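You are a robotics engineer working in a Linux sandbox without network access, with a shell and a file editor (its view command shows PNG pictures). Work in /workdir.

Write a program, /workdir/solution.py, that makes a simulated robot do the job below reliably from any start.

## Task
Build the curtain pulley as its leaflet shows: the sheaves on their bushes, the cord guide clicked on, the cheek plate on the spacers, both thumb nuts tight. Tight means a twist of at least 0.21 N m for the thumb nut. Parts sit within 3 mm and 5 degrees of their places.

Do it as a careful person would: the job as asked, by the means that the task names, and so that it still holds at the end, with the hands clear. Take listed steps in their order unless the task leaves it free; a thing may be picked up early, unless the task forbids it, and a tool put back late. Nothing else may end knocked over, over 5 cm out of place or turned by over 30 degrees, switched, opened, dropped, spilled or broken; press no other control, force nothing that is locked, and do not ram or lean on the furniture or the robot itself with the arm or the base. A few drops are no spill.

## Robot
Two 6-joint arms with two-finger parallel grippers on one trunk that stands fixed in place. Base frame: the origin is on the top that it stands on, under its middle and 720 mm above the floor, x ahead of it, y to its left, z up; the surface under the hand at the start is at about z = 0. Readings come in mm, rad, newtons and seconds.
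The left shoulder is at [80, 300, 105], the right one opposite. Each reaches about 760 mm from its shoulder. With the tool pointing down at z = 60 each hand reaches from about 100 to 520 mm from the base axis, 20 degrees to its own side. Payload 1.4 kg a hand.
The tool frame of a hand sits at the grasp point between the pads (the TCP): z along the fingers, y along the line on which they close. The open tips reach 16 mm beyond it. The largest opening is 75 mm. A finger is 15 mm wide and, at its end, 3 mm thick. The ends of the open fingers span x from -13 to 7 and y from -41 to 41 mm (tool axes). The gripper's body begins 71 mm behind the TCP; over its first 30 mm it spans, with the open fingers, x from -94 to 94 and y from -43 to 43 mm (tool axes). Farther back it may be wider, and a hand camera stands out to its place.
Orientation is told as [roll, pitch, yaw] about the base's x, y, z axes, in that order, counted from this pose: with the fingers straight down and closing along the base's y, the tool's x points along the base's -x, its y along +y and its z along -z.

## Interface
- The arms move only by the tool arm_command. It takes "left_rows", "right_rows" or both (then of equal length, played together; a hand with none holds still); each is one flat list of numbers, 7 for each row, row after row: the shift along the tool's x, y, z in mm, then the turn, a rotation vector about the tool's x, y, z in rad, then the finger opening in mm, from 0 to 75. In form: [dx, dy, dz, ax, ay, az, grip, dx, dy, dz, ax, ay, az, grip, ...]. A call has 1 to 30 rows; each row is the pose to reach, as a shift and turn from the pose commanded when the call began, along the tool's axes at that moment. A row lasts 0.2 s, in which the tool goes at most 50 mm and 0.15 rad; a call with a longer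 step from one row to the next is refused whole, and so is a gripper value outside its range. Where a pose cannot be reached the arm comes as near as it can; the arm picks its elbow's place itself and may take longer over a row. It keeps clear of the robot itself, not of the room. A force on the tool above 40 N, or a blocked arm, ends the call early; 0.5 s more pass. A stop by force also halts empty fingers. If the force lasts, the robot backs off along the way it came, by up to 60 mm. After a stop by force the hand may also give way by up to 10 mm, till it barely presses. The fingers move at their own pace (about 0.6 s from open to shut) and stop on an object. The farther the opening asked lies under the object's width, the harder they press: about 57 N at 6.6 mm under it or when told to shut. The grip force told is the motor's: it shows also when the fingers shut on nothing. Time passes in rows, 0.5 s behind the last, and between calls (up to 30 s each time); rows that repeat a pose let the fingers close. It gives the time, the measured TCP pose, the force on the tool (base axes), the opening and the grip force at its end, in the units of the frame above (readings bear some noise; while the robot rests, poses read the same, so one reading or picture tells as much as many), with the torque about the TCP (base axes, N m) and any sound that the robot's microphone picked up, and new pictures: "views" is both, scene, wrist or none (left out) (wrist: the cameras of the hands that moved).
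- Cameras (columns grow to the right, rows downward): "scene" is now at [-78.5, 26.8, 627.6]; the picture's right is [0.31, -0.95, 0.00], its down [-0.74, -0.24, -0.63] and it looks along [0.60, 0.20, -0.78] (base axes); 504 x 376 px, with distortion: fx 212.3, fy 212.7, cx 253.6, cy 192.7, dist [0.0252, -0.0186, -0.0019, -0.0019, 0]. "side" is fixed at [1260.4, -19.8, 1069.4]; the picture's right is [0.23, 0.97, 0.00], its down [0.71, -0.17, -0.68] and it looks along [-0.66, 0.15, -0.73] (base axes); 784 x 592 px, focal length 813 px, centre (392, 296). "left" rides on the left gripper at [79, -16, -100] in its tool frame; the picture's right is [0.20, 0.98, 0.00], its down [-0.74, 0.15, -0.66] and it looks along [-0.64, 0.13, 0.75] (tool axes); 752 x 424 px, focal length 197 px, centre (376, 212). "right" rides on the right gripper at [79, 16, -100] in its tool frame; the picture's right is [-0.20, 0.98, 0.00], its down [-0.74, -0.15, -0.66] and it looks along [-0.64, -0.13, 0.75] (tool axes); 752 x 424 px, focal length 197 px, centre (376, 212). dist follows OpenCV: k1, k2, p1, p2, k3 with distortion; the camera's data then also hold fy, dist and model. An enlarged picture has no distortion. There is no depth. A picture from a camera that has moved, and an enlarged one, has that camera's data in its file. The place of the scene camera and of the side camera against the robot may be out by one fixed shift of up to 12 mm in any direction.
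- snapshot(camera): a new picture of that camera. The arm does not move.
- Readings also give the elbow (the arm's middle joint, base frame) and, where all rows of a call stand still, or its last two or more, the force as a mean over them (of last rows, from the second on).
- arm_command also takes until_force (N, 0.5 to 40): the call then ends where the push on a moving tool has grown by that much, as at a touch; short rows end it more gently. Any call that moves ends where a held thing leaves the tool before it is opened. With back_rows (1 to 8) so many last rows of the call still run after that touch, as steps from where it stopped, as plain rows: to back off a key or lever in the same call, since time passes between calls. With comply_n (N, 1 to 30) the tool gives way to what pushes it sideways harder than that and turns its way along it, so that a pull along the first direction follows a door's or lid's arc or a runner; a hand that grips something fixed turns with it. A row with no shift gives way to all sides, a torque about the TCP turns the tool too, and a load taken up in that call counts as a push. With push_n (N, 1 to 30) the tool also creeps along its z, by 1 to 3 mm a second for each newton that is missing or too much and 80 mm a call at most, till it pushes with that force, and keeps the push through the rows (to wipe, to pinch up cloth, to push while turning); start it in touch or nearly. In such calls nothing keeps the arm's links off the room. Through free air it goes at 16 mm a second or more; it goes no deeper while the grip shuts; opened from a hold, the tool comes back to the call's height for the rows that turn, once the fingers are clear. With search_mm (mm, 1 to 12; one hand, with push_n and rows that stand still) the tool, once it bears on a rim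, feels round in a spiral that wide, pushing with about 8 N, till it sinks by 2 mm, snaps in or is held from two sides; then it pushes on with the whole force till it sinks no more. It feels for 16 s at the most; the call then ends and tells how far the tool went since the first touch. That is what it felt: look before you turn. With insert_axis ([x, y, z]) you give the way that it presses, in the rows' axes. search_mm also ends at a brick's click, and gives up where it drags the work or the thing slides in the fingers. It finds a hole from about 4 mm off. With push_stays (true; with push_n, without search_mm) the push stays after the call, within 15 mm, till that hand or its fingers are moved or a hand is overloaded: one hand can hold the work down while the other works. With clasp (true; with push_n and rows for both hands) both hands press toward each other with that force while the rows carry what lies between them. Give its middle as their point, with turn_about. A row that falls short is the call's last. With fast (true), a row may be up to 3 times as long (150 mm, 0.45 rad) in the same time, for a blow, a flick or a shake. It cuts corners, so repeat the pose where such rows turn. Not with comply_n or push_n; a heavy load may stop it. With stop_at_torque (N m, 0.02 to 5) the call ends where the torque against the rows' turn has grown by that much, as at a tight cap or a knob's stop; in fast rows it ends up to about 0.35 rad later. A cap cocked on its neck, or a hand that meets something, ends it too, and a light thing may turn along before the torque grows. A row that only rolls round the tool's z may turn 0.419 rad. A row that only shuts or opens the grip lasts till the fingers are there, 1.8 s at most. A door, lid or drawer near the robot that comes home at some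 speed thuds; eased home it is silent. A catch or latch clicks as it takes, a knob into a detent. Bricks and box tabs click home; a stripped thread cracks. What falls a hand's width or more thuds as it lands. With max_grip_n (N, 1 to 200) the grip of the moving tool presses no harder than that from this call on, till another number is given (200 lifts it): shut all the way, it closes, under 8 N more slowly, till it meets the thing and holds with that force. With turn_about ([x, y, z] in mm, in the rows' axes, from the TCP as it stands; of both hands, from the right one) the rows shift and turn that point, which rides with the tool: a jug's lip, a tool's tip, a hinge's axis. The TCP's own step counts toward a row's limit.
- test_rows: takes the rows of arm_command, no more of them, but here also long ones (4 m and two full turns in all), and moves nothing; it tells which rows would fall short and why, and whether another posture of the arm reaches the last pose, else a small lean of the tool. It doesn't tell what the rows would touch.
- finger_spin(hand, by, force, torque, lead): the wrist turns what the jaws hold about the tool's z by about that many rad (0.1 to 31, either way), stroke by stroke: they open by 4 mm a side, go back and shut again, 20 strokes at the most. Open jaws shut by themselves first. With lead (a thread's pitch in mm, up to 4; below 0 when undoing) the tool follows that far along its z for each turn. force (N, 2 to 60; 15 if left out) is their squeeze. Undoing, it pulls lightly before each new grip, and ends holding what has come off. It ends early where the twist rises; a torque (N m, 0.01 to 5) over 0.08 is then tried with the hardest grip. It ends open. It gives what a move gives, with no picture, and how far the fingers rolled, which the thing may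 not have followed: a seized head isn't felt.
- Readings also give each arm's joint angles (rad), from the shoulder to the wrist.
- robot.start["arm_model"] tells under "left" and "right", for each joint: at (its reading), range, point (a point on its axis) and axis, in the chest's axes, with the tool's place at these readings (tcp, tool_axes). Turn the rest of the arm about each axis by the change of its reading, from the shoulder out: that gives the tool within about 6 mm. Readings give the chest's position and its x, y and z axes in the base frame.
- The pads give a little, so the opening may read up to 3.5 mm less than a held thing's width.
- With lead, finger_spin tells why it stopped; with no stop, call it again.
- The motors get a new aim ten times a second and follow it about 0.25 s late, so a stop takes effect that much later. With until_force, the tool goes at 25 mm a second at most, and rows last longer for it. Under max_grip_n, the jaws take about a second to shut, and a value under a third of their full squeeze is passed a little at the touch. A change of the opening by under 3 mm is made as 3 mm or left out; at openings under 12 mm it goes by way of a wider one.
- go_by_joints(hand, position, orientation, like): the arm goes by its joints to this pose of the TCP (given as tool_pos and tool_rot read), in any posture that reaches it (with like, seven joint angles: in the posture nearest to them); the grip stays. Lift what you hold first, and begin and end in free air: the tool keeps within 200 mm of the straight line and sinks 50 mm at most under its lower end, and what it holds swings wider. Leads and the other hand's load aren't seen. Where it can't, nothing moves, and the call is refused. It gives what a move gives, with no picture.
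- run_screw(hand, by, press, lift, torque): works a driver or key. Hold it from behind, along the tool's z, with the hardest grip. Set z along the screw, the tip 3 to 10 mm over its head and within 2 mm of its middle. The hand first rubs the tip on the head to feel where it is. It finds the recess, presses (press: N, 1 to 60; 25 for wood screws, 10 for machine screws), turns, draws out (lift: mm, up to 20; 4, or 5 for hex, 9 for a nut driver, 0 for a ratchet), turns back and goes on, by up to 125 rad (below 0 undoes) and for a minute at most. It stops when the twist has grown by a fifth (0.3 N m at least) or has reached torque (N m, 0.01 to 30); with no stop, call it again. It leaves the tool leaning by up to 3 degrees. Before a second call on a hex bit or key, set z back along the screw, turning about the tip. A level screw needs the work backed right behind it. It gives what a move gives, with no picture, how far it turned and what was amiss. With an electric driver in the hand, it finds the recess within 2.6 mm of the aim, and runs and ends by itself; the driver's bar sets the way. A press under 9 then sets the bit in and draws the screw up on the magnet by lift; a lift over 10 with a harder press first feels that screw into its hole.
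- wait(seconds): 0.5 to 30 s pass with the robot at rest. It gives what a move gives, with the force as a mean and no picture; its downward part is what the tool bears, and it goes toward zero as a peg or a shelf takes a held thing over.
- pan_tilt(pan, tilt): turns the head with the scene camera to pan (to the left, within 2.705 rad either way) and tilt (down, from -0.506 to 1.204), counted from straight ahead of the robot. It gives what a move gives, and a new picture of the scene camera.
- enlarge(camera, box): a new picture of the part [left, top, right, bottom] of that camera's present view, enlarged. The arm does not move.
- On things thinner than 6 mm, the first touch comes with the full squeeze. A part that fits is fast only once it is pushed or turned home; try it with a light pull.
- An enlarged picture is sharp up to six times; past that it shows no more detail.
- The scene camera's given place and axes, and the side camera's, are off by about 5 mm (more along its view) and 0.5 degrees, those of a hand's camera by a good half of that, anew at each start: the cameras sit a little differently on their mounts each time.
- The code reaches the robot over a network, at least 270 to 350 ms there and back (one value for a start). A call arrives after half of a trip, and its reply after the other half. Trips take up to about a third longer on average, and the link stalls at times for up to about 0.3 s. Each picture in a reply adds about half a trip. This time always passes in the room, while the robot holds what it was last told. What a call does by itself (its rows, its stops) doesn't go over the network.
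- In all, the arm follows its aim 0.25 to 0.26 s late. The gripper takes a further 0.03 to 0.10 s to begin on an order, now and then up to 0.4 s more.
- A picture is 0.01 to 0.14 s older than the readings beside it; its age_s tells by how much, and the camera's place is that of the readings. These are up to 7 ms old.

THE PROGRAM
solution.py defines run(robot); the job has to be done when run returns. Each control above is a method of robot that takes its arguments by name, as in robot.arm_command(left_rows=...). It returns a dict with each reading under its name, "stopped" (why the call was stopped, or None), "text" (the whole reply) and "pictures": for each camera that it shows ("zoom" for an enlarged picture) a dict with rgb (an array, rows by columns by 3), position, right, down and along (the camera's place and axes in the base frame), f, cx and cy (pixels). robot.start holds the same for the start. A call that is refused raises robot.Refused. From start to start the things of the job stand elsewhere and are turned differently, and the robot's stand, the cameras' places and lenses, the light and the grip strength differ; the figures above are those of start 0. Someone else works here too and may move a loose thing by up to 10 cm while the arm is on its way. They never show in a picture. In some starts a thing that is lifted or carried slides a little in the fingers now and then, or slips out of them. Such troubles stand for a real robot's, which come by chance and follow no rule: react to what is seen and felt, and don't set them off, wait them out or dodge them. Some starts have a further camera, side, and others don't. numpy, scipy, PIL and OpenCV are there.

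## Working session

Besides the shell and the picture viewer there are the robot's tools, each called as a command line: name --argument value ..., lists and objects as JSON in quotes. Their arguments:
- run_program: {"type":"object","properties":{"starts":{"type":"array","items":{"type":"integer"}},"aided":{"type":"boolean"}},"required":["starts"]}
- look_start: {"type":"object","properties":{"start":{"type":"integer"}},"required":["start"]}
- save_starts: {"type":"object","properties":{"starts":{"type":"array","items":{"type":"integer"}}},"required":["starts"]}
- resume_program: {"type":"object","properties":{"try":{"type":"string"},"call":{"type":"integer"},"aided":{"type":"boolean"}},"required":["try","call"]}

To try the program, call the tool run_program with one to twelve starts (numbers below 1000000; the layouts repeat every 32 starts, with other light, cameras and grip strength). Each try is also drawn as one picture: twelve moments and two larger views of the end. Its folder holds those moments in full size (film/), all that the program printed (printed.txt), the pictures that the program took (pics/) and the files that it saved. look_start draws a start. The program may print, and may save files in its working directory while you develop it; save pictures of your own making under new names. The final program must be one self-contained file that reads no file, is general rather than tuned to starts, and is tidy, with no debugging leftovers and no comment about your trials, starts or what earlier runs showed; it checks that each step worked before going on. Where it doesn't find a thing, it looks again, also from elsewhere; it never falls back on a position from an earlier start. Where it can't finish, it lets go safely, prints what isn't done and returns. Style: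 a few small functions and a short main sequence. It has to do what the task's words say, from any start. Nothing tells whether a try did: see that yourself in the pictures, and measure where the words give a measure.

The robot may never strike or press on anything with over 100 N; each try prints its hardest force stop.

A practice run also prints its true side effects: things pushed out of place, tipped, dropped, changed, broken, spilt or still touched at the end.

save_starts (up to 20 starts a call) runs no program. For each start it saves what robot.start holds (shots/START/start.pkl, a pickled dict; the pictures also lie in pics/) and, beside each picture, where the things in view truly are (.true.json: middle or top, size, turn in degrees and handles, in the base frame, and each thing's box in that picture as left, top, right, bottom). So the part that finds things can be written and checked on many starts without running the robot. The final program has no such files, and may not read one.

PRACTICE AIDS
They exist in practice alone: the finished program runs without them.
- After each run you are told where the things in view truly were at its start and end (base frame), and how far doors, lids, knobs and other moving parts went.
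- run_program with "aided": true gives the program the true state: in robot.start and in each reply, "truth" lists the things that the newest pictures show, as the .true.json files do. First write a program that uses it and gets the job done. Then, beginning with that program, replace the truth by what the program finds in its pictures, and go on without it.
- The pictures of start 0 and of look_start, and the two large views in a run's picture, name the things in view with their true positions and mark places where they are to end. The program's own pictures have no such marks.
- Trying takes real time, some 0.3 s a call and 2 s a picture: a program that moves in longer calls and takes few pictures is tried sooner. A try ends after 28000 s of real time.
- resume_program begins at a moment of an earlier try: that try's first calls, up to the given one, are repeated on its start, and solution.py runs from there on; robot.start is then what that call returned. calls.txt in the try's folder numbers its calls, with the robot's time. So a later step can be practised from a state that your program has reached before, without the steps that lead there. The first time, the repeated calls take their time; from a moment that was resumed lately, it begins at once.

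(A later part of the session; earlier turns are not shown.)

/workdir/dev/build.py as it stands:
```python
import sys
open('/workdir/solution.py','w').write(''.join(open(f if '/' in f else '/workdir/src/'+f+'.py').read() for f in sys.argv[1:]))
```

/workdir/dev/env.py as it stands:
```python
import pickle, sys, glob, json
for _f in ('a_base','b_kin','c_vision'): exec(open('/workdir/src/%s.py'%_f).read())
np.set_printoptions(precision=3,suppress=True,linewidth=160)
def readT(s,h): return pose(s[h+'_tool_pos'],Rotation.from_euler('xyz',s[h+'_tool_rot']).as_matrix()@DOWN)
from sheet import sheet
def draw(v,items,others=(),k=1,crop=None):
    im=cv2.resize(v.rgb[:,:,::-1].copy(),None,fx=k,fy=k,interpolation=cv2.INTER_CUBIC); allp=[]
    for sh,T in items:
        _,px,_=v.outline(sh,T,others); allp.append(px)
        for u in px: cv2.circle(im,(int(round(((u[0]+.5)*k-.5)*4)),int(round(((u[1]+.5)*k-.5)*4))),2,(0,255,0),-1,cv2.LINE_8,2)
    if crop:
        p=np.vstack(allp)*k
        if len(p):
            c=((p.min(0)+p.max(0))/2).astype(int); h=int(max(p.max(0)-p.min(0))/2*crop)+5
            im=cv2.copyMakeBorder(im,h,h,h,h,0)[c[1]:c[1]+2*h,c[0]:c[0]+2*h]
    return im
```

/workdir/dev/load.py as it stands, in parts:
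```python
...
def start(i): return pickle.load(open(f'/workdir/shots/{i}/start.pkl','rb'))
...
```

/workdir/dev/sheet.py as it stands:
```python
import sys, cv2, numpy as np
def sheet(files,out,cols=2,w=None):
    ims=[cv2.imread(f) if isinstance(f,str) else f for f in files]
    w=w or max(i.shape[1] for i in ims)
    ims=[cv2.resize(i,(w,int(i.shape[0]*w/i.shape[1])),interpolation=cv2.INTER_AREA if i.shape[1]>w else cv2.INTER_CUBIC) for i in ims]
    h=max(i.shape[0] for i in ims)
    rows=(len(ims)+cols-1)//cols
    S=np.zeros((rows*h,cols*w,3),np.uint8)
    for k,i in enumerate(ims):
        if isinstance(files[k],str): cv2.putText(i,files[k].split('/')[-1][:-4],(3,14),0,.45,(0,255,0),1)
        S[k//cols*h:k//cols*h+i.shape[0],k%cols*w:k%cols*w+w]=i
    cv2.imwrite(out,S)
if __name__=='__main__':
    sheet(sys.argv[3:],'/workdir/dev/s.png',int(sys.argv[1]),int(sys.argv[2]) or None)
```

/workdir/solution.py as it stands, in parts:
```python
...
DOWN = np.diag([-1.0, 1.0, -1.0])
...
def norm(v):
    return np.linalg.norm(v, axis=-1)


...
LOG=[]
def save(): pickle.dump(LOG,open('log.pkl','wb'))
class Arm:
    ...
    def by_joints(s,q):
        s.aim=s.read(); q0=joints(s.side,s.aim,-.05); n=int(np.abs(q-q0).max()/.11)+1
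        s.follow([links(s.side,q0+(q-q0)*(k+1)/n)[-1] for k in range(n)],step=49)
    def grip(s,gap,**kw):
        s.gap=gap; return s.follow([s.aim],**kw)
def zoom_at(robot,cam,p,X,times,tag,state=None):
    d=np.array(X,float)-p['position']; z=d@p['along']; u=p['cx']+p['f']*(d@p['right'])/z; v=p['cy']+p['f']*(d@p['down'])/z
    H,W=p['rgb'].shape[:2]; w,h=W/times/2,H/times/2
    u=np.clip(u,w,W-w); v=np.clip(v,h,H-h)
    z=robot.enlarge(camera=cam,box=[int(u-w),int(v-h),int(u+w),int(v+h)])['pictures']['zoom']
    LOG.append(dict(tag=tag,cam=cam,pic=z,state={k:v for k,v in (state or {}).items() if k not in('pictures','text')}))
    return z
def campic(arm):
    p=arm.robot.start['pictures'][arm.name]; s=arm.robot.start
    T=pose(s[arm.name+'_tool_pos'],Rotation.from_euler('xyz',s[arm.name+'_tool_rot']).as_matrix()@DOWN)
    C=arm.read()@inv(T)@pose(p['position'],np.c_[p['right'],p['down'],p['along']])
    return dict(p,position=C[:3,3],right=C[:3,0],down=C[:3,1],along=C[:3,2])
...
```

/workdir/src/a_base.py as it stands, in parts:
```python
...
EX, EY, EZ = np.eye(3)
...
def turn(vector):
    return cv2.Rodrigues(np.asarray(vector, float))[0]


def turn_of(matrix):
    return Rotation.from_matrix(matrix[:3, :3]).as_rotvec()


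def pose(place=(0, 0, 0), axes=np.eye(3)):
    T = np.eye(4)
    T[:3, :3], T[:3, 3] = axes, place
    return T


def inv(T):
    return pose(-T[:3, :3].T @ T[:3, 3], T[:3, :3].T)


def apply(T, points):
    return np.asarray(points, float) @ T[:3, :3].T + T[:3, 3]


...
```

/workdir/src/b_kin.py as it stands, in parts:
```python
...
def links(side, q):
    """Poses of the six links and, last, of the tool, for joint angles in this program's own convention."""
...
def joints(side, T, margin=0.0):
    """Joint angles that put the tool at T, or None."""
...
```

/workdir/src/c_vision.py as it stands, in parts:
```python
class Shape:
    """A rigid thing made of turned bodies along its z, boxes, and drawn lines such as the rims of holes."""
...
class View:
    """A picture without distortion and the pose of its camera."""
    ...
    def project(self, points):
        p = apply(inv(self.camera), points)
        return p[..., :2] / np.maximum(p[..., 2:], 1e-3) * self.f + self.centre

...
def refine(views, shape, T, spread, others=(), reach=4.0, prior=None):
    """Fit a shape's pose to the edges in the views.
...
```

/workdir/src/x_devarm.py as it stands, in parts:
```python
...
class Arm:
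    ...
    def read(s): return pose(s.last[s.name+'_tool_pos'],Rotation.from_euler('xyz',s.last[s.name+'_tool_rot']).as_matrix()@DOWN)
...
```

View /workdir/dev/s.png

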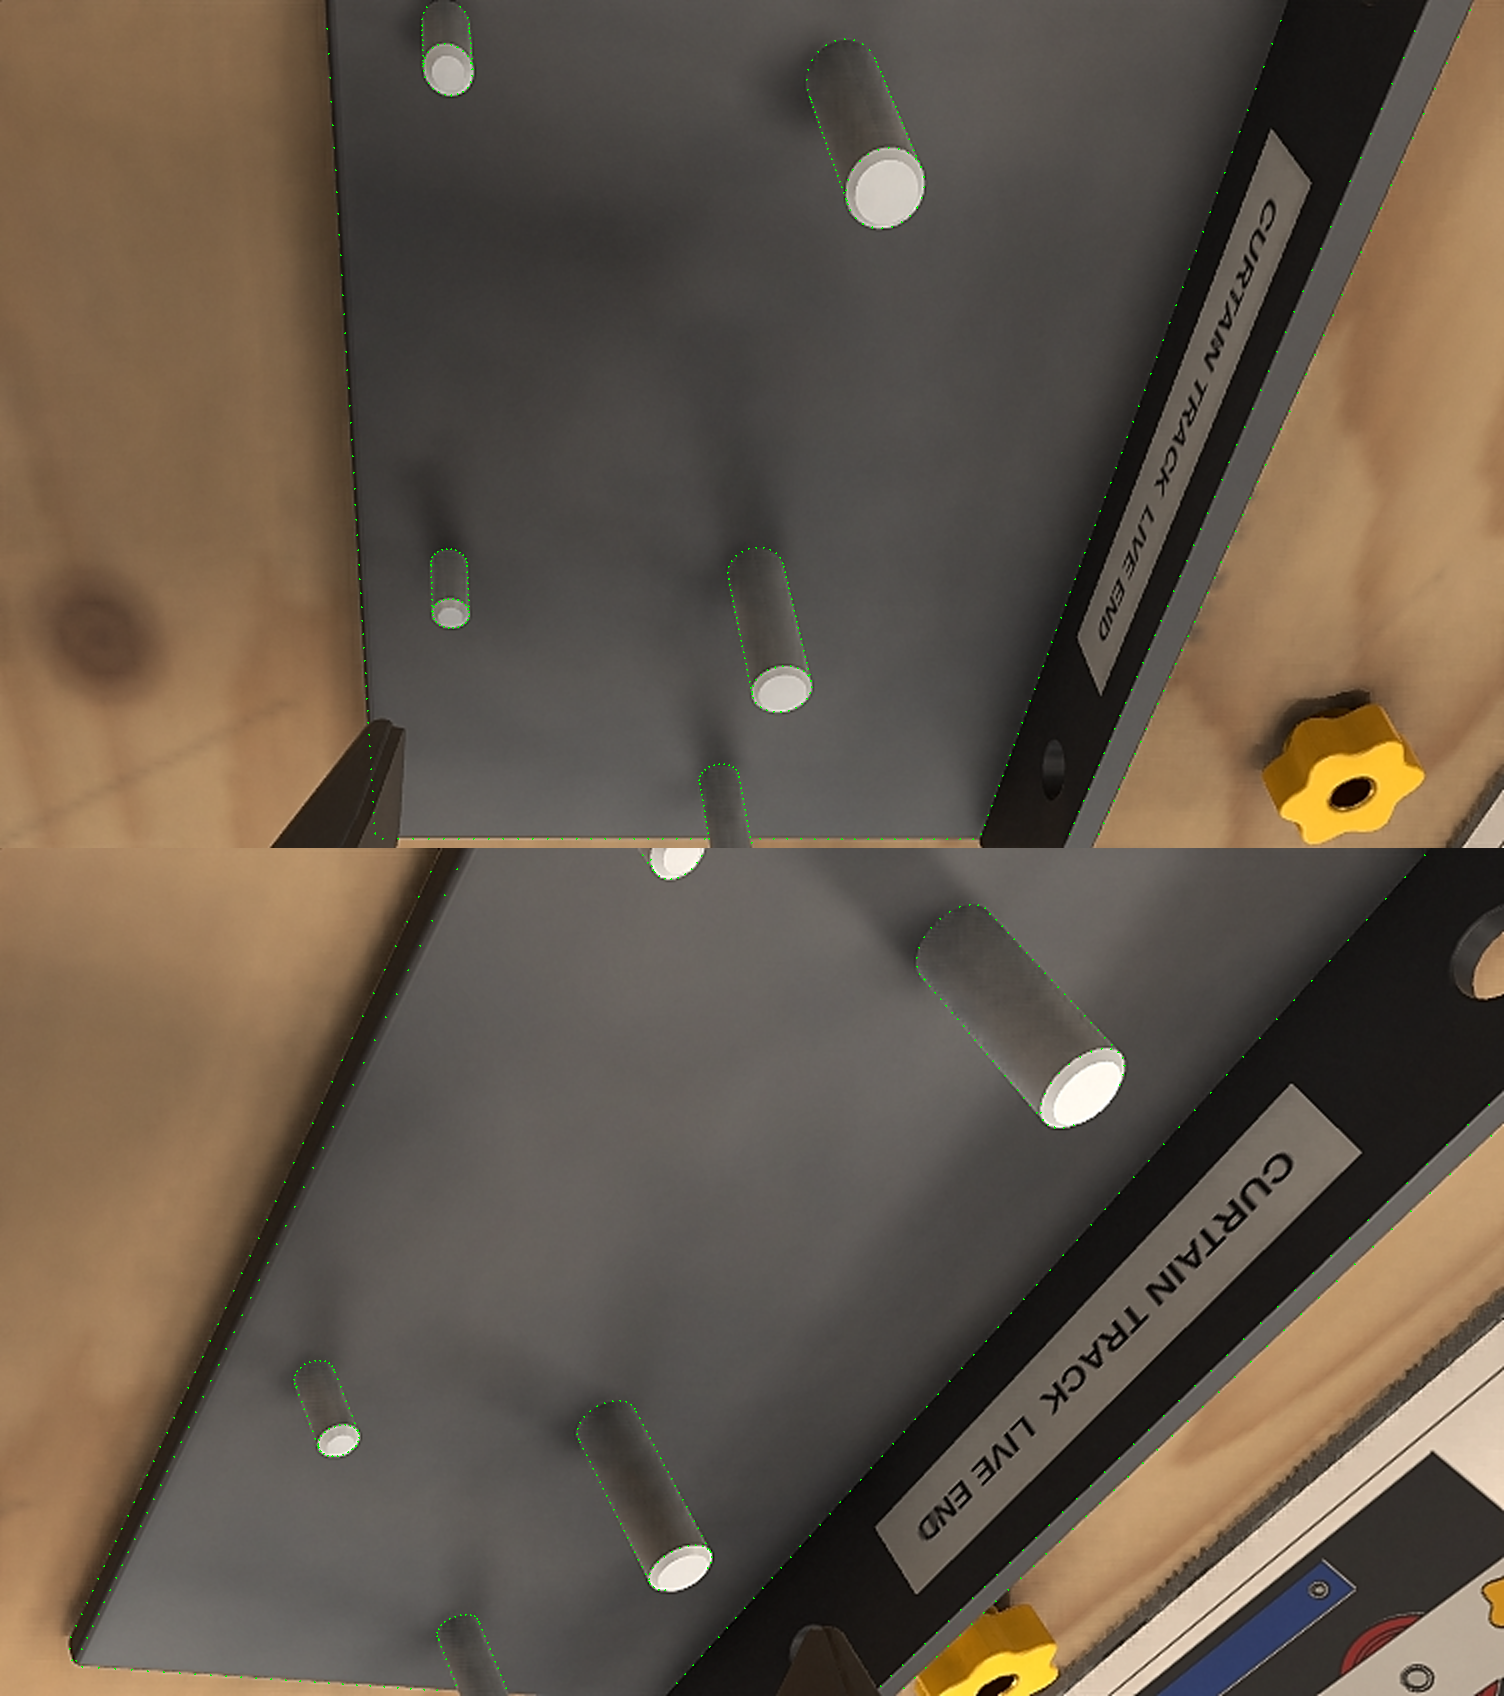

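```bash
cd /workdir/dev; cat > cal1.py <<'E'
from env import *
from geo_frame import L
from scipy.optimize import least_squares
P=pickle.load(open('ff2.pkl','rb')); F=pose((360,-30,0),turn(-EZ*np.pi/2))
def grav(side,q):
    ch=links(side,q); m=[(1,(0,0,132),1.4),(2,(0,0,126),1.0),(3,(0,0,40),.45),(4,(0,0,20),.4),(5,(20,0,70),.7)]
    ax=[EZ,EY,EY,EY,EX,EZ]; tau=np.zeros(6)
    for j in range(6):
        a=ch[j][:3,:3]@ax[j]
        for k,c,mass in m:
            if k>=j: tau[j]+=a@np.cross(apply(ch[k],c)-ch[j][:3,3],(0,0,-9.81e-3*mass))
    return tau
for h,side in(('left',1),('right',-1)):
    D=[];prev=None
    for e,T in zip(L,P):
        if e['cam']!=h or e['tag']!='frame': continue
        v=View(e['pic']); Tr=readT(e['state'],h); q=joints(side,Tr,-.1); M=inv(Tr)@v.told
        D.append((q,M,F@inv(T)@v.told,grav(side,q),np.sign(q-prev) if prev is not None else 0*q)); prev=q
    for name,use in(('off',(1,0,0,0,0)),('off+mount',(1,1,0,0,0)),('+grav',(1,1,1,0,0)),('+backl',(1,1,1,1,0)),('+base',(1,1,1,1,1))):
        def res(x,raw=False):
            x=x.reshape(5,6)*np.array(use)[:,None]; r=[]
            for q,M,C,g,s in D:
                Tp=pose(x[4,:3],turn(x[4,3:]/100))@links(side,q+(x[0]+x[2]*g+x[3]*s)/100)[-1]; Tt=C@inv(M@pose(x[1,:3],turn(x[1,3:]/100)))
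                r.append(np.r_[Tp[:3,3]-Tt[:3,3],np.degrees(turn_of(Tp[:3,:3]@Tt[:3,:3].T))*3])
            return np.array(r) if raw else np.r_[np.ravel(r),x.ravel()*.1]
        s=least_squares(res,np.zeros(30),loss='soft_l1'); r=res(s.x,True)
        print(h,name,'rms',np.sqrt((r**2).mean(0))/[1,1,1,3,3,3],'med',np.median(abs(r),0)/[1,1,1,3,3,3])
        if name in('+backl','+base'): print(s.x.reshape(5,6))
    print(np.c_[r[:8],[d[3] for d in D[:8]]])
E
python3 cal1.py
```

```text
left off rms [2.211 2.814 2.684 0.487 0.582 0.385] med [1.141 1.852 1.718 0.286 0.285 0.146]
left off+mount rms [1.964 1.154 1.571 0.416 0.518 0.421] med [0.977 0.727 1.271 0.219 0.237 0.169]
left +grav rms [1.939 1.146 1.147 0.474 0.498 0.408] med [0.896 0.622 0.944 0.227 0.218 0.173]
left +backl rms [1.945 1.112 1.112 0.45  0.489 0.408] med [0.935 0.528 1.008 0.197 0.2   0.162]
[[ -1.321  -1.791   0.705  -1.727  -0.126  -1.869]
 [ -2.177  -3.171  -1.458   0.589  -0.593   1.429]
 [ -0.      0.146   0.072   0.513   2.802  -3.734]
 [  0.006  -0.101  -0.216  -0.18    0.046   0.052]
 [ -5.453  -1.39   -4.728   6.483   4.527 -10.01 ]]
left +base rms [2.12  0.695 0.518 0.314 0.529 0.4  ] med [0.327 0.215 0.175 0.064 0.052 0.047]
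[[-0.464  2.047 -2.096 -0.148  1.855 -0.236]
 [-1.71  -2.778 -2.886  0.367 -0.273  0.466]
 [ 0.     0.062 -0.031  0.753  2.383 -1.557]
 [-0.196 -0.06  -0.083 -0.087 -0.04   0.015]
 [-0.314 -0.154 -6.57  -0.094 -2.533  0.812]]
[[ 0.017 -0.427  0.04   0.108  0.403 -0.1    0.     3.616  5.871  0.832 -0.037 -0.009]
 [ 0.744 -0.16   0.022  0.347  0.318  0.131  0.     8.788  5.196  0.152 -0.206  0.031]
 [-0.077  0.083  0.412  0.378  0.438  0.233  0.     4.711  5.93   0.86  -0.035  0.012]
 [ 0.02  -0.27   0.469  0.224  0.199  0.393  0.     5.618  5.643  0.574  0.089 -0.019]
 [-0.341  0.911 -0.06   0.072  0.145 -0.061  0.     8.798  5.232  0.272  0.107 -0.025]
 [ 0.566 -0.66   0.217  0.219  0.769  0.131  0.     6.616  5.742  0.673 -0.132  0.058]
 [-0.309  0.055  0.159 -0.146 -0.047 -0.099  0.     8.286  5.525  0.455  0.06  -0.03 ]
 [ 0.439 -0.23  -0.109 -0.234  0.01  -0.161  0.     5.067  5.723  0.678  0.122 -0.056]]
right off rms [4.778 3.456 5.959 0.686 1.507 0.472] med [3.104 3.111 4.139 0.21  0.564 0.114]
right off+mount rms [4.499 2.887 5.806 0.671 1.475 0.465] med [3.246 2.598 4.314 0.179 0.563 0.109]
right +grav rms [4.893 2.835 4.442 0.814 1.479 0.448] med [2.124 2.18  0.987 0.442 0.373 0.106]
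right +backl rms [4.898 2.699 4.322 0.84  1.493 0.412] med [2.049 1.956 0.909 0.57  0.504 0.067]
[[  2.563  -4.703  23.806  -8.886   0.543   8.761]
 [  2.678   8.063  -8.008   0.685  -1.35    1.324]
 [ -0.      0.141  -3.283   1.475   4.635   2.83 ]
 [ -0.235  -0.269  -0.6    -0.727  -0.107  -0.028]
 [-63.694 131.332  46.685 201.424  -2.129  24.097]]
right +base rms [4.909 2.562 4.167 0.621 1.433 0.41 ] med [1.05  0.35  0.361 0.091 0.274 0.042]
[[ 4.311 -0.848  1.14  -8.448 -0.921  5.225]
 [ 3.532  2.526 -1.558  0.812 -1.944  1.722]
 [-0.     0.059  0.119 -0.124  1.734 -3.414]
 [-0.245 -0.001 -0.038 -0.107 -0.076 -0.067]
 [-2.692 -0.992  5.85  -0.364  0.253 -4.899]]
[[ -0.438   0.414   0.295  -0.325   0.938   0.318   0.      9.102   5.037  -0.008   0.008  -0.012]
 [  0.469   0.203   0.138  -0.35    0.854   0.064   0.      4.431   5.514   0.444   0.113  -0.036]
 [  1.325   0.036  -0.106   0.117   0.695  -0.      0.      7.863   5.26    0.262   0.056  -0.014]
 [  1.22   -0.053  -0.026  -0.223   0.905   0.123   0.      7.091   5.291   0.299   0.101  -0.026]
 [  1.252  -0.476  -0.045  -0.223   0.79   -0.231   0.      7.998   5.115   0.113   0.009   0.001]
 [ -5.699   0.674  -6.441  -0.247  -7.296   0.105   0.      1.106   5.876   0.869   0.078  -0.057]
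 [-12.932  -0.192 -15.528   0.653 -14.914  -0.072   0.      5.945   5.315   0.291  -0.036  -0.01 ]
 [  0.791   0.412   0.151  -0.068   0.47   -0.064   0.      5.505   5.227   0.213  -0.124   0.029]]
```

```bash
cd /workdir/dev; cat > cal2.py <<'E'
from env import *
from geo_frame import L
from scipy.optimize import least_squares
exec(open('cal1.py').read().split('for h,side')[0])
fr=Shape([((s*x,y),[(r,8),(r,z-c),(r-1,z)]) for s in(-1,1) for x,y,r,z,c in((92,0,4,58,2),(41,0,5,40,1),(42,-53,3,22,1))],[((-109.7,-67.8,2),(109.7,66,7.8)),((-109.7,60.1,7.8),(109.7,66,41.6))])
for h,side in(('left',1),('right',-1)):
    D=[];prev=None
    for e,T in zip(L,P):
        if e['cam']!=h or e['tag']!='frame': continue
        v=View(e['pic']); Tr=readT(e['state'],h); q=joints(side,Tr,-.1); M=inv(Tr)@v.told
        D.append([q,M,F@inv(T)@v.told,grav(side,q),np.sign(q-prev) if prev is not None else 0*q,v]); prev=q
    B=pose((60,300*side,0))
    def cam(x,d):
        q,M,C,g,s,v=d
        return B@pose(x[4,:3],turn(x[4,3:]/100))@inv(B)@links(side,q+(x[0]+x[2]*g+x[3]*s)/100)[-1]@M@pose(x[1,:3],turn(x[1,3:]/100))
    for rnd,use in enumerate([(1,1,1,1,1),(1,1,1,1,1),(1,1,1,0,1),(1,1,0,0,1),(1,1,1,1,0)]):
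        def res(x,raw=False):
            x=x.reshape(5,6)*np.array(use)[:,None]; r=[]
            for d in D:
                Tp=cam(x,d)@inv(d[1]); Tt=d[2]@inv(d[1])
                r.append(np.r_[Tp[:3,3]-Tt[:3,3],np.degrees(turn_of(Tp[:3,:3]@Tt[:3,:3].T))*3])
            return np.array(r) if raw else np.r_[np.ravel(r),x.ravel()*.05]
        s=least_squares(res,np.zeros(30),loss='cauchy',f_scale=.5); r=res(s.x,True)
        print(h,use,'rms',np.sqrt((r**2).mean(0))/[1,1,1,3,3,3],'max',np.max(abs(r),0)/[1,1,1,3,3,3])
        if rnd==1: print(s.x.reshape(5,6))
        if rnd==0:
            sc=[]
            for d in D:
                v=d[5]; v.camera=cam(s.x.reshape(5,6),d); T,a,_=refine([v],fr,F,[20,20,20,.1,.1,.1],reach=2); d[2]=F@inv(T)@v.camera; sc.append(a)
            print(np.round(sc,2))
E
python3 cal2.py
```

```text
left (1, 1, 1, 1, 1) rms [2.45  0.739 0.591 0.32  0.591 0.415] max [8.29  3.625 2.414 1.614 2.432 2.1  ]
[0.93 0.92 0.92 0.9  0.91 0.95 0.92 0.94 0.94 0.9  0.95 0.89 0.86 0.93 0.93 0.93 0.94 0.9  0.95 0.92 0.95 0.93 0.92 0.88 0.93 0.93]
left (1, 1, 1, 1, 1) rms [0.218 0.134 0.239 0.049 0.04  0.049] max [0.727 0.313 0.538 0.105 0.128 0.112]
[[ 0.248  2.033 -0.995 -1.624  1.941 -0.338]
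 [-0.605 -2.493 -3.219  0.35  -0.543  0.494]
 [-0.     0.069  0.067  0.382  2.357  0.263]
 [-0.196 -0.024 -0.019 -0.039 -0.02   0.001]
 [-3.476 -0.253 -1.628  0.003 -2.699  0.249]]
left (1, 1, 1, 0, 1) rms [0.532 0.32  0.204 0.057 0.042 0.074] max [1.193 0.772 0.389 0.122 0.155 0.163]
left (1, 1, 0, 0, 1) rms [0.587 0.436 0.228 0.083 0.06  0.086] max [1.354 1.142 0.496 0.217 0.136 0.22 ]
left (1, 1, 1, 1, 0) rms [2.457 0.772 1.05  0.407 0.108 0.236] max [4.583 2.085 2.401 0.907 0.211 0.565]
right (1, 1, 1, 1, 1) rms [5.634 2.626 4.345 0.621 1.558 0.415] max [15.1    8.588 16.175  2.323  5.41   1.834]
[0.94 0.97 0.96 0.94 0.94 0.95 0.87 0.95 0.96 0.91 0.97 0.95 0.93 0.96 0.96 0.91 0.97 0.97 0.97 0.97 0.96 0.93 0.91 0.96 0.94 0.95]
right (1, 1, 1, 1, 1) rms [0.189 0.241 0.153 0.055 0.051 0.044] max [0.405 0.623 0.418 0.11  0.134 0.095]
[[ -0.229   0.651   0.517  -7.174  -0.909   6.577]
 [  1.182   2.845  -2.865   0.561  -1.031   1.036]
 [  0.      0.059  -0.04    0.452   2.305   1.318]
 [ -0.181   0.017   0.01    0.043  -0.056  -0.024]
 [-15.752  -2.005   1.826   0.385  -1.091  -0.228]]
right (1, 1, 1, 0, 1) rms [0.406 0.337 0.145 0.057 0.059 0.104] max [0.943 0.712 0.308 0.144 0.186 0.227]
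right (1, 1, 0, 0, 1) rms [0.405 0.348 0.199 0.09  0.066 0.102] max [0.722 0.77  0.488 0.202 0.174 0.208]
right (1, 1, 1, 1, 0) rms [17.16   0.315  0.274  0.085  0.085  0.061] max [18.095  0.817  0.531  0.232  0.268  0.151]
```

```bash
cd /workdir
cat > src/x_collect2.py <<'E'

def run(robot):
    TT=robot.start['truth']
    L,R=Arm(robot,'left'),Arm(robot,'right')
    park=np.array([1.7,-0.3,1.9,1.45,0,0])
    for a in (L,R):
        a.by_joints(park*[0,1,1,1,1,1]); a.by_joints(park*[a.side,1,1,1,1,1])
    r=robot.pan_tilt(pan=0,tilt=1.0); p=r['pictures']['scene']; LOG.append(dict(tag='scene',pic=p))
    for t in TT:
        if 'leaf' not in t['name']: zoom_at(robot,'scene',p,t['centre'],6,'s '+t['name']); LOG[-1]['truth']=t
    rng=np.random.default_rng(2)
    for a,names in ((R,['bronze bush','red sheave wheel','thumb nut','cord guide']),(L,['spacer sleeve','white sheave wheel','cheek plate','thumb nut'])):
        a.by_joints(park*[0,1,1,1,1,1])
        for name in names:
            t=min((t for t in TT if t['name']==name),key=lambda t:np.hypot(t['centre'][0]-60,t['centre'][1]-300*a.side)); F=np.array(t['centre'])
            n=0
            while n<6:
                head=np.arctan2(F[1]-300*a.side,F[0]-60)
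                X=F+rng.uniform([-90,-90,0],[60,90,0]); X[2]=rng.uniform(90,120)
                A=turn(EZ*head)@turn(-EY*rng.uniform(0,.5))@turn(EX*rng.uniform(-.3,.3))@turn(EZ*rng.uniform(-1.7,1.7))@DOWN
                P=pose(X,A); q=joints(a.side,P,.1)
                if q is None: continue
                C=apply(inv(P),F); C=(C-[79,-16*a.side,-100]); ang=np.degrees(np.arctan2(-C[0],C[2])); 
                if not (-5<ang<28 and abs(C[1])<.4*C[2]): continue
                a.by_joints(q); n+=1
                zoom_at(robot,a.name,campic(a),F,{'cheek plate':2.2,'cord guide':4}.get(name,5.5),name,a.last); LOG[-1]['truth']=t
        a.by_joints(park*[0,1,1,1,1,1])
        if a is R: a.by_joints(park*[a.side,1,1,1,1,1])
    # the gripper from several sides
    for q in ([-.8,.1,1.3,.3,0,0],[-.8,.1,1.3,.3,0,1.57],[-.8,.1,1.3,.3,0,-1.57],[-.8,.1,1.5,1.2,0,0],[-.8,.1,1.5,1.2,0,1.5],[-.8,.1,1.5,1.2,0,-1.2]):
        L.by_joints(np.array(q)); T=L.read()
        for cam,pp in (('scene',p),('side',robot.start['pictures']['side'])):
            d=norm(pp['position']-T[:3,3]); zoom_at(robot,cam,pp,apply(T,(0,0,-70)),min(6,pp['rgb'].shape[0]/(260*pp['f']/d)),'grip',L.last)
    for g in (75,50,25,0):
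        L.grip(g); zoom_at(robot,'left',campic(L),apply(L.read(),(0,0,-5)),2.5,'fingers',L.last); print(L.last['left_finger_gap'],L.last['left_gripper_force'])
    save()
E
python3 dev/build.py a_base b_kin x_devarm x_collect2
```

```text
(no output)
```

run_program --starts '[1]' --aided true

```text
start 1: the program ran to its end; ended at 272 s after 146 calls; force stops 0; side effects: none; picture: runs/007_start1/film.png
truly, at the start (base frame, mm): bronze bush middle [400.0, -181.0, 12.0], turned -150.0 degrees; red sheave wheel middle [491.0, -238.0, 9.0], turned -179.0 degrees; spacer sleeve middle [252.0, 368.0, 12.0], turned 77.0 degrees; bronze bush middle [208.0, -73.0, 12.0], turned -90.0 degrees; white sheave wheel middle [329.0, 215.0, 9.0], turned -19.0 degrees; spacer sleeve middle [256.0, 43.0, 12.0], turned 79.0 degrees; cheek plate middle [473.0, 244.0, 19.0], turned -71.0 degrees; thumb nut middle [311.0, 296.0, 9.0], turned 111.0 degrees; thumb nut middle [496.0, -115.0, 9.0], turned 20.0 degrees; cord guide middle [246.0, -288.0, 9.0], turned 141.0 degrees; batten rest middle [473.0, 244.0, 8.0], turned -71.0 degrees; pulley frame middle [359.0, -30.0, 29.0], turned -90.0 degrees; curtain pulley leaflet middle [640.0, 9.0, 133.0], turned -90.0 degrees
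truly, at the end (base frame, mm): bronze bush middle [400.0, -181.0, 12.0], turned -150.0 degrees; red sheave wheel middle [491.0, -238.0, 9.0], turned -179.0 degrees; spacer sleeve middle [252.0, 368.0, 12.0], turned 77.0 degrees; bronze bush middle [208.0, -73.0, 12.0], turned -90.0 degrees; white sheave wheel middle [329.0, 215.0, 9.0], turned -19.0 degrees; spacer sleeve middle [256.0, 43.0, 12.0], turned 79.0 degrees; cheek plate middle [473.0, 244.0, 19.0], turned -71.0 degrees; thumb nut middle [311.0, 296.0, 9.0], turned 111.0 degrees; thumb nut middle [496.0, -115.0, 9.0], turned 20.0 degrees; cord guide middle [246.0, -288.0, 9.0], turned 141.0 degrees; pulley frame middle [359.0, -30.0, 29.0], turned -90.0 degrees; batten rest middle [473.0, 244.0, 8.0], turned -71.0 degrees; curtain pulley leaflet middle [640.0, 9.0, 133.0], turned -90.0 degrees
75.0 0.1
50.0 0.0
25.0 0.0
0.0 40.7
```

```bash
cd /workdir/dev; python3 -c "
from env import *
L=pickle.load(open('../runs/007_start1/log.pkl','rb'))
G=[e for e in L if e['tag']=='grip']
ims=[]
for e in G:
    v=View(e['pic']); T=readT(e['state'],'left'); im=v.rgb[:,:,::-1].copy(); im=(255*(im/255.)**.6).astype(np.uint8)
    for a,c in zip(np.eye(3),((0,0,255),(0,255,0),(255,0,0))):
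        cv2.line(im,v.project(T[:3,3]).astype(int),v.project(apply(T,a*20)).astype(int),c,1)
    ims.append(im)
sheet(ims,'s.png',4,480)
"
```

```text
(no output)
```

View /workdir/dev/s.png

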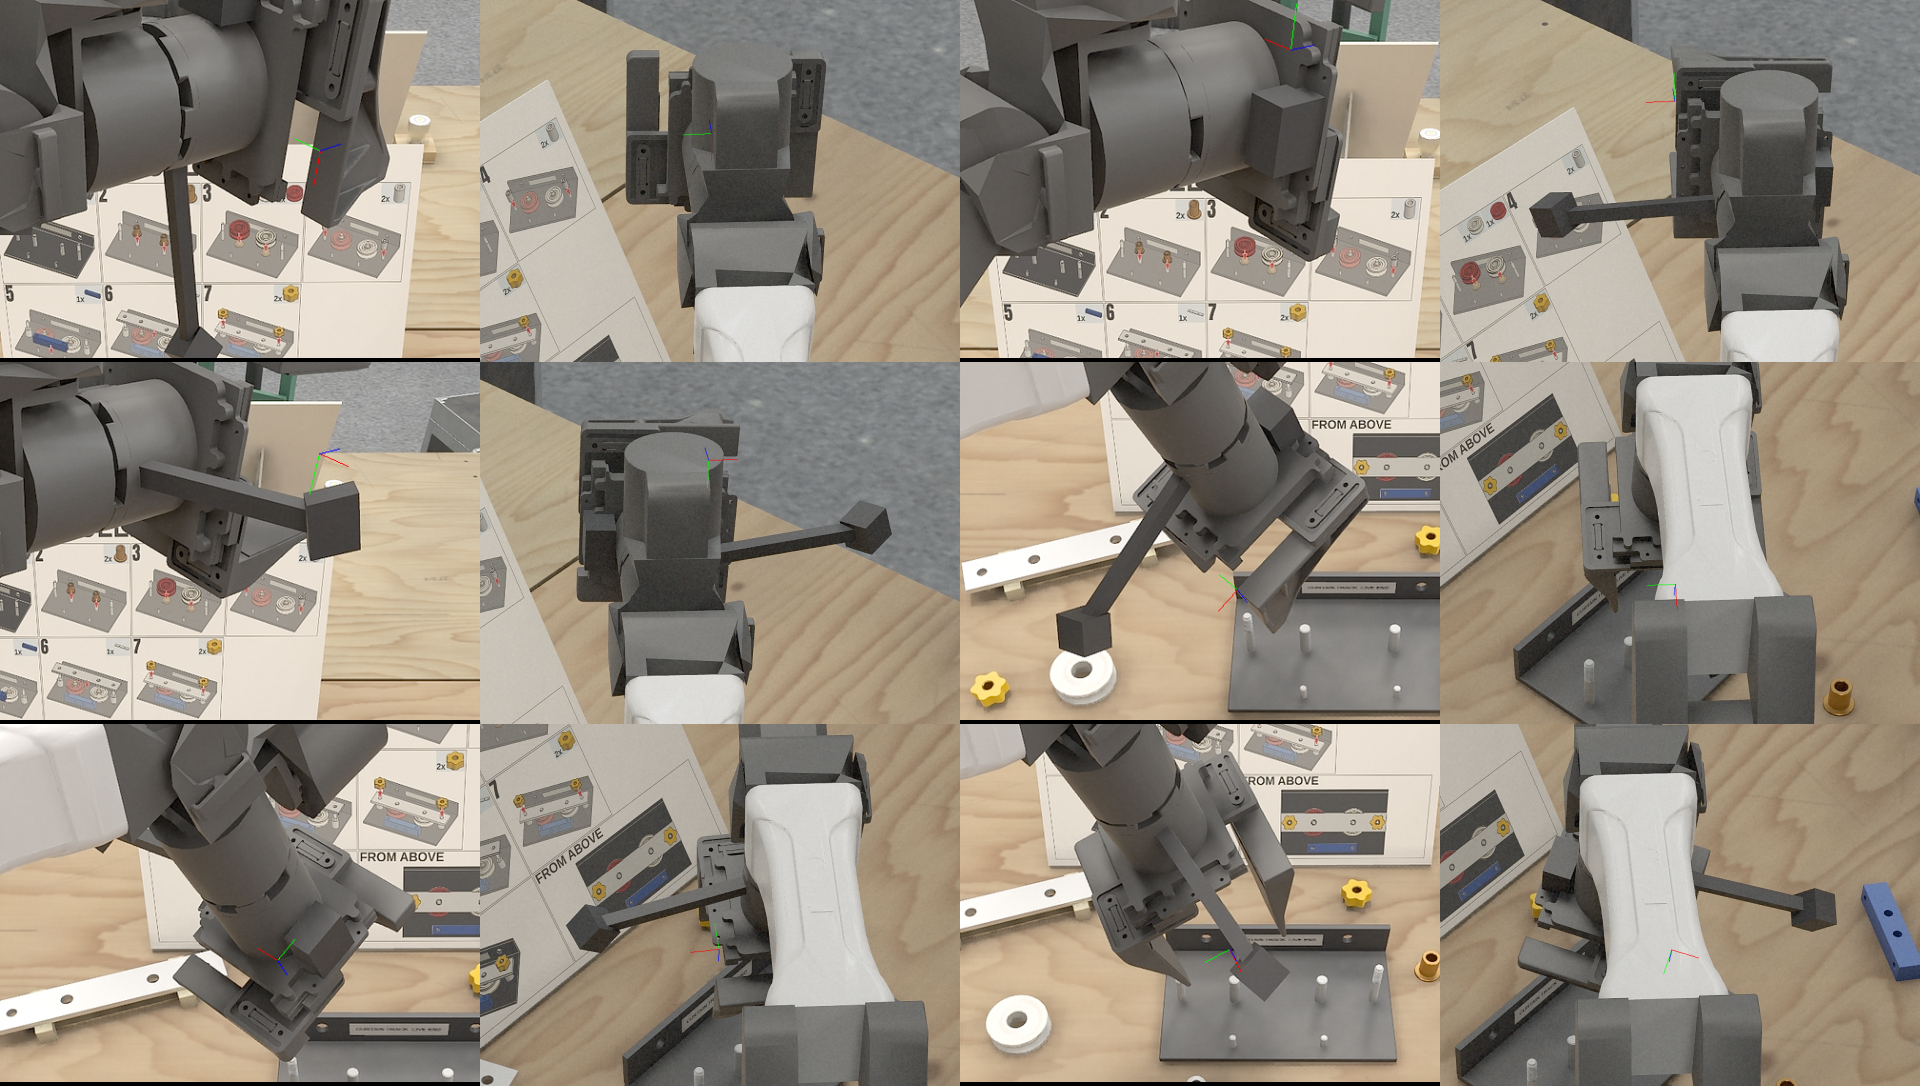

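```bash
cd /workdir/dev; python3 -c "
from env import *
L=pickle.load(open('../runs/007_start1/log.pkl','rb'))
ims=[]
for n,ks in (('bronze bush',(0,1)),('red sheave wheel',(0,1)),('thumb nut',(0,7)),('cord guide',(0,1,2)),('spacer sleeve',(0,)),('white sheave wheel',(0,)),('cheek plate',(0,1)),('fingers',(1,3))):
    G=[e for e in L if e['tag']==n]
    ims+=[G[k]['pic']['rgb'][:,:,::-1] for k in ks]
sheet(ims,'s.png',3,640)
"
```

```text
(no output)
```

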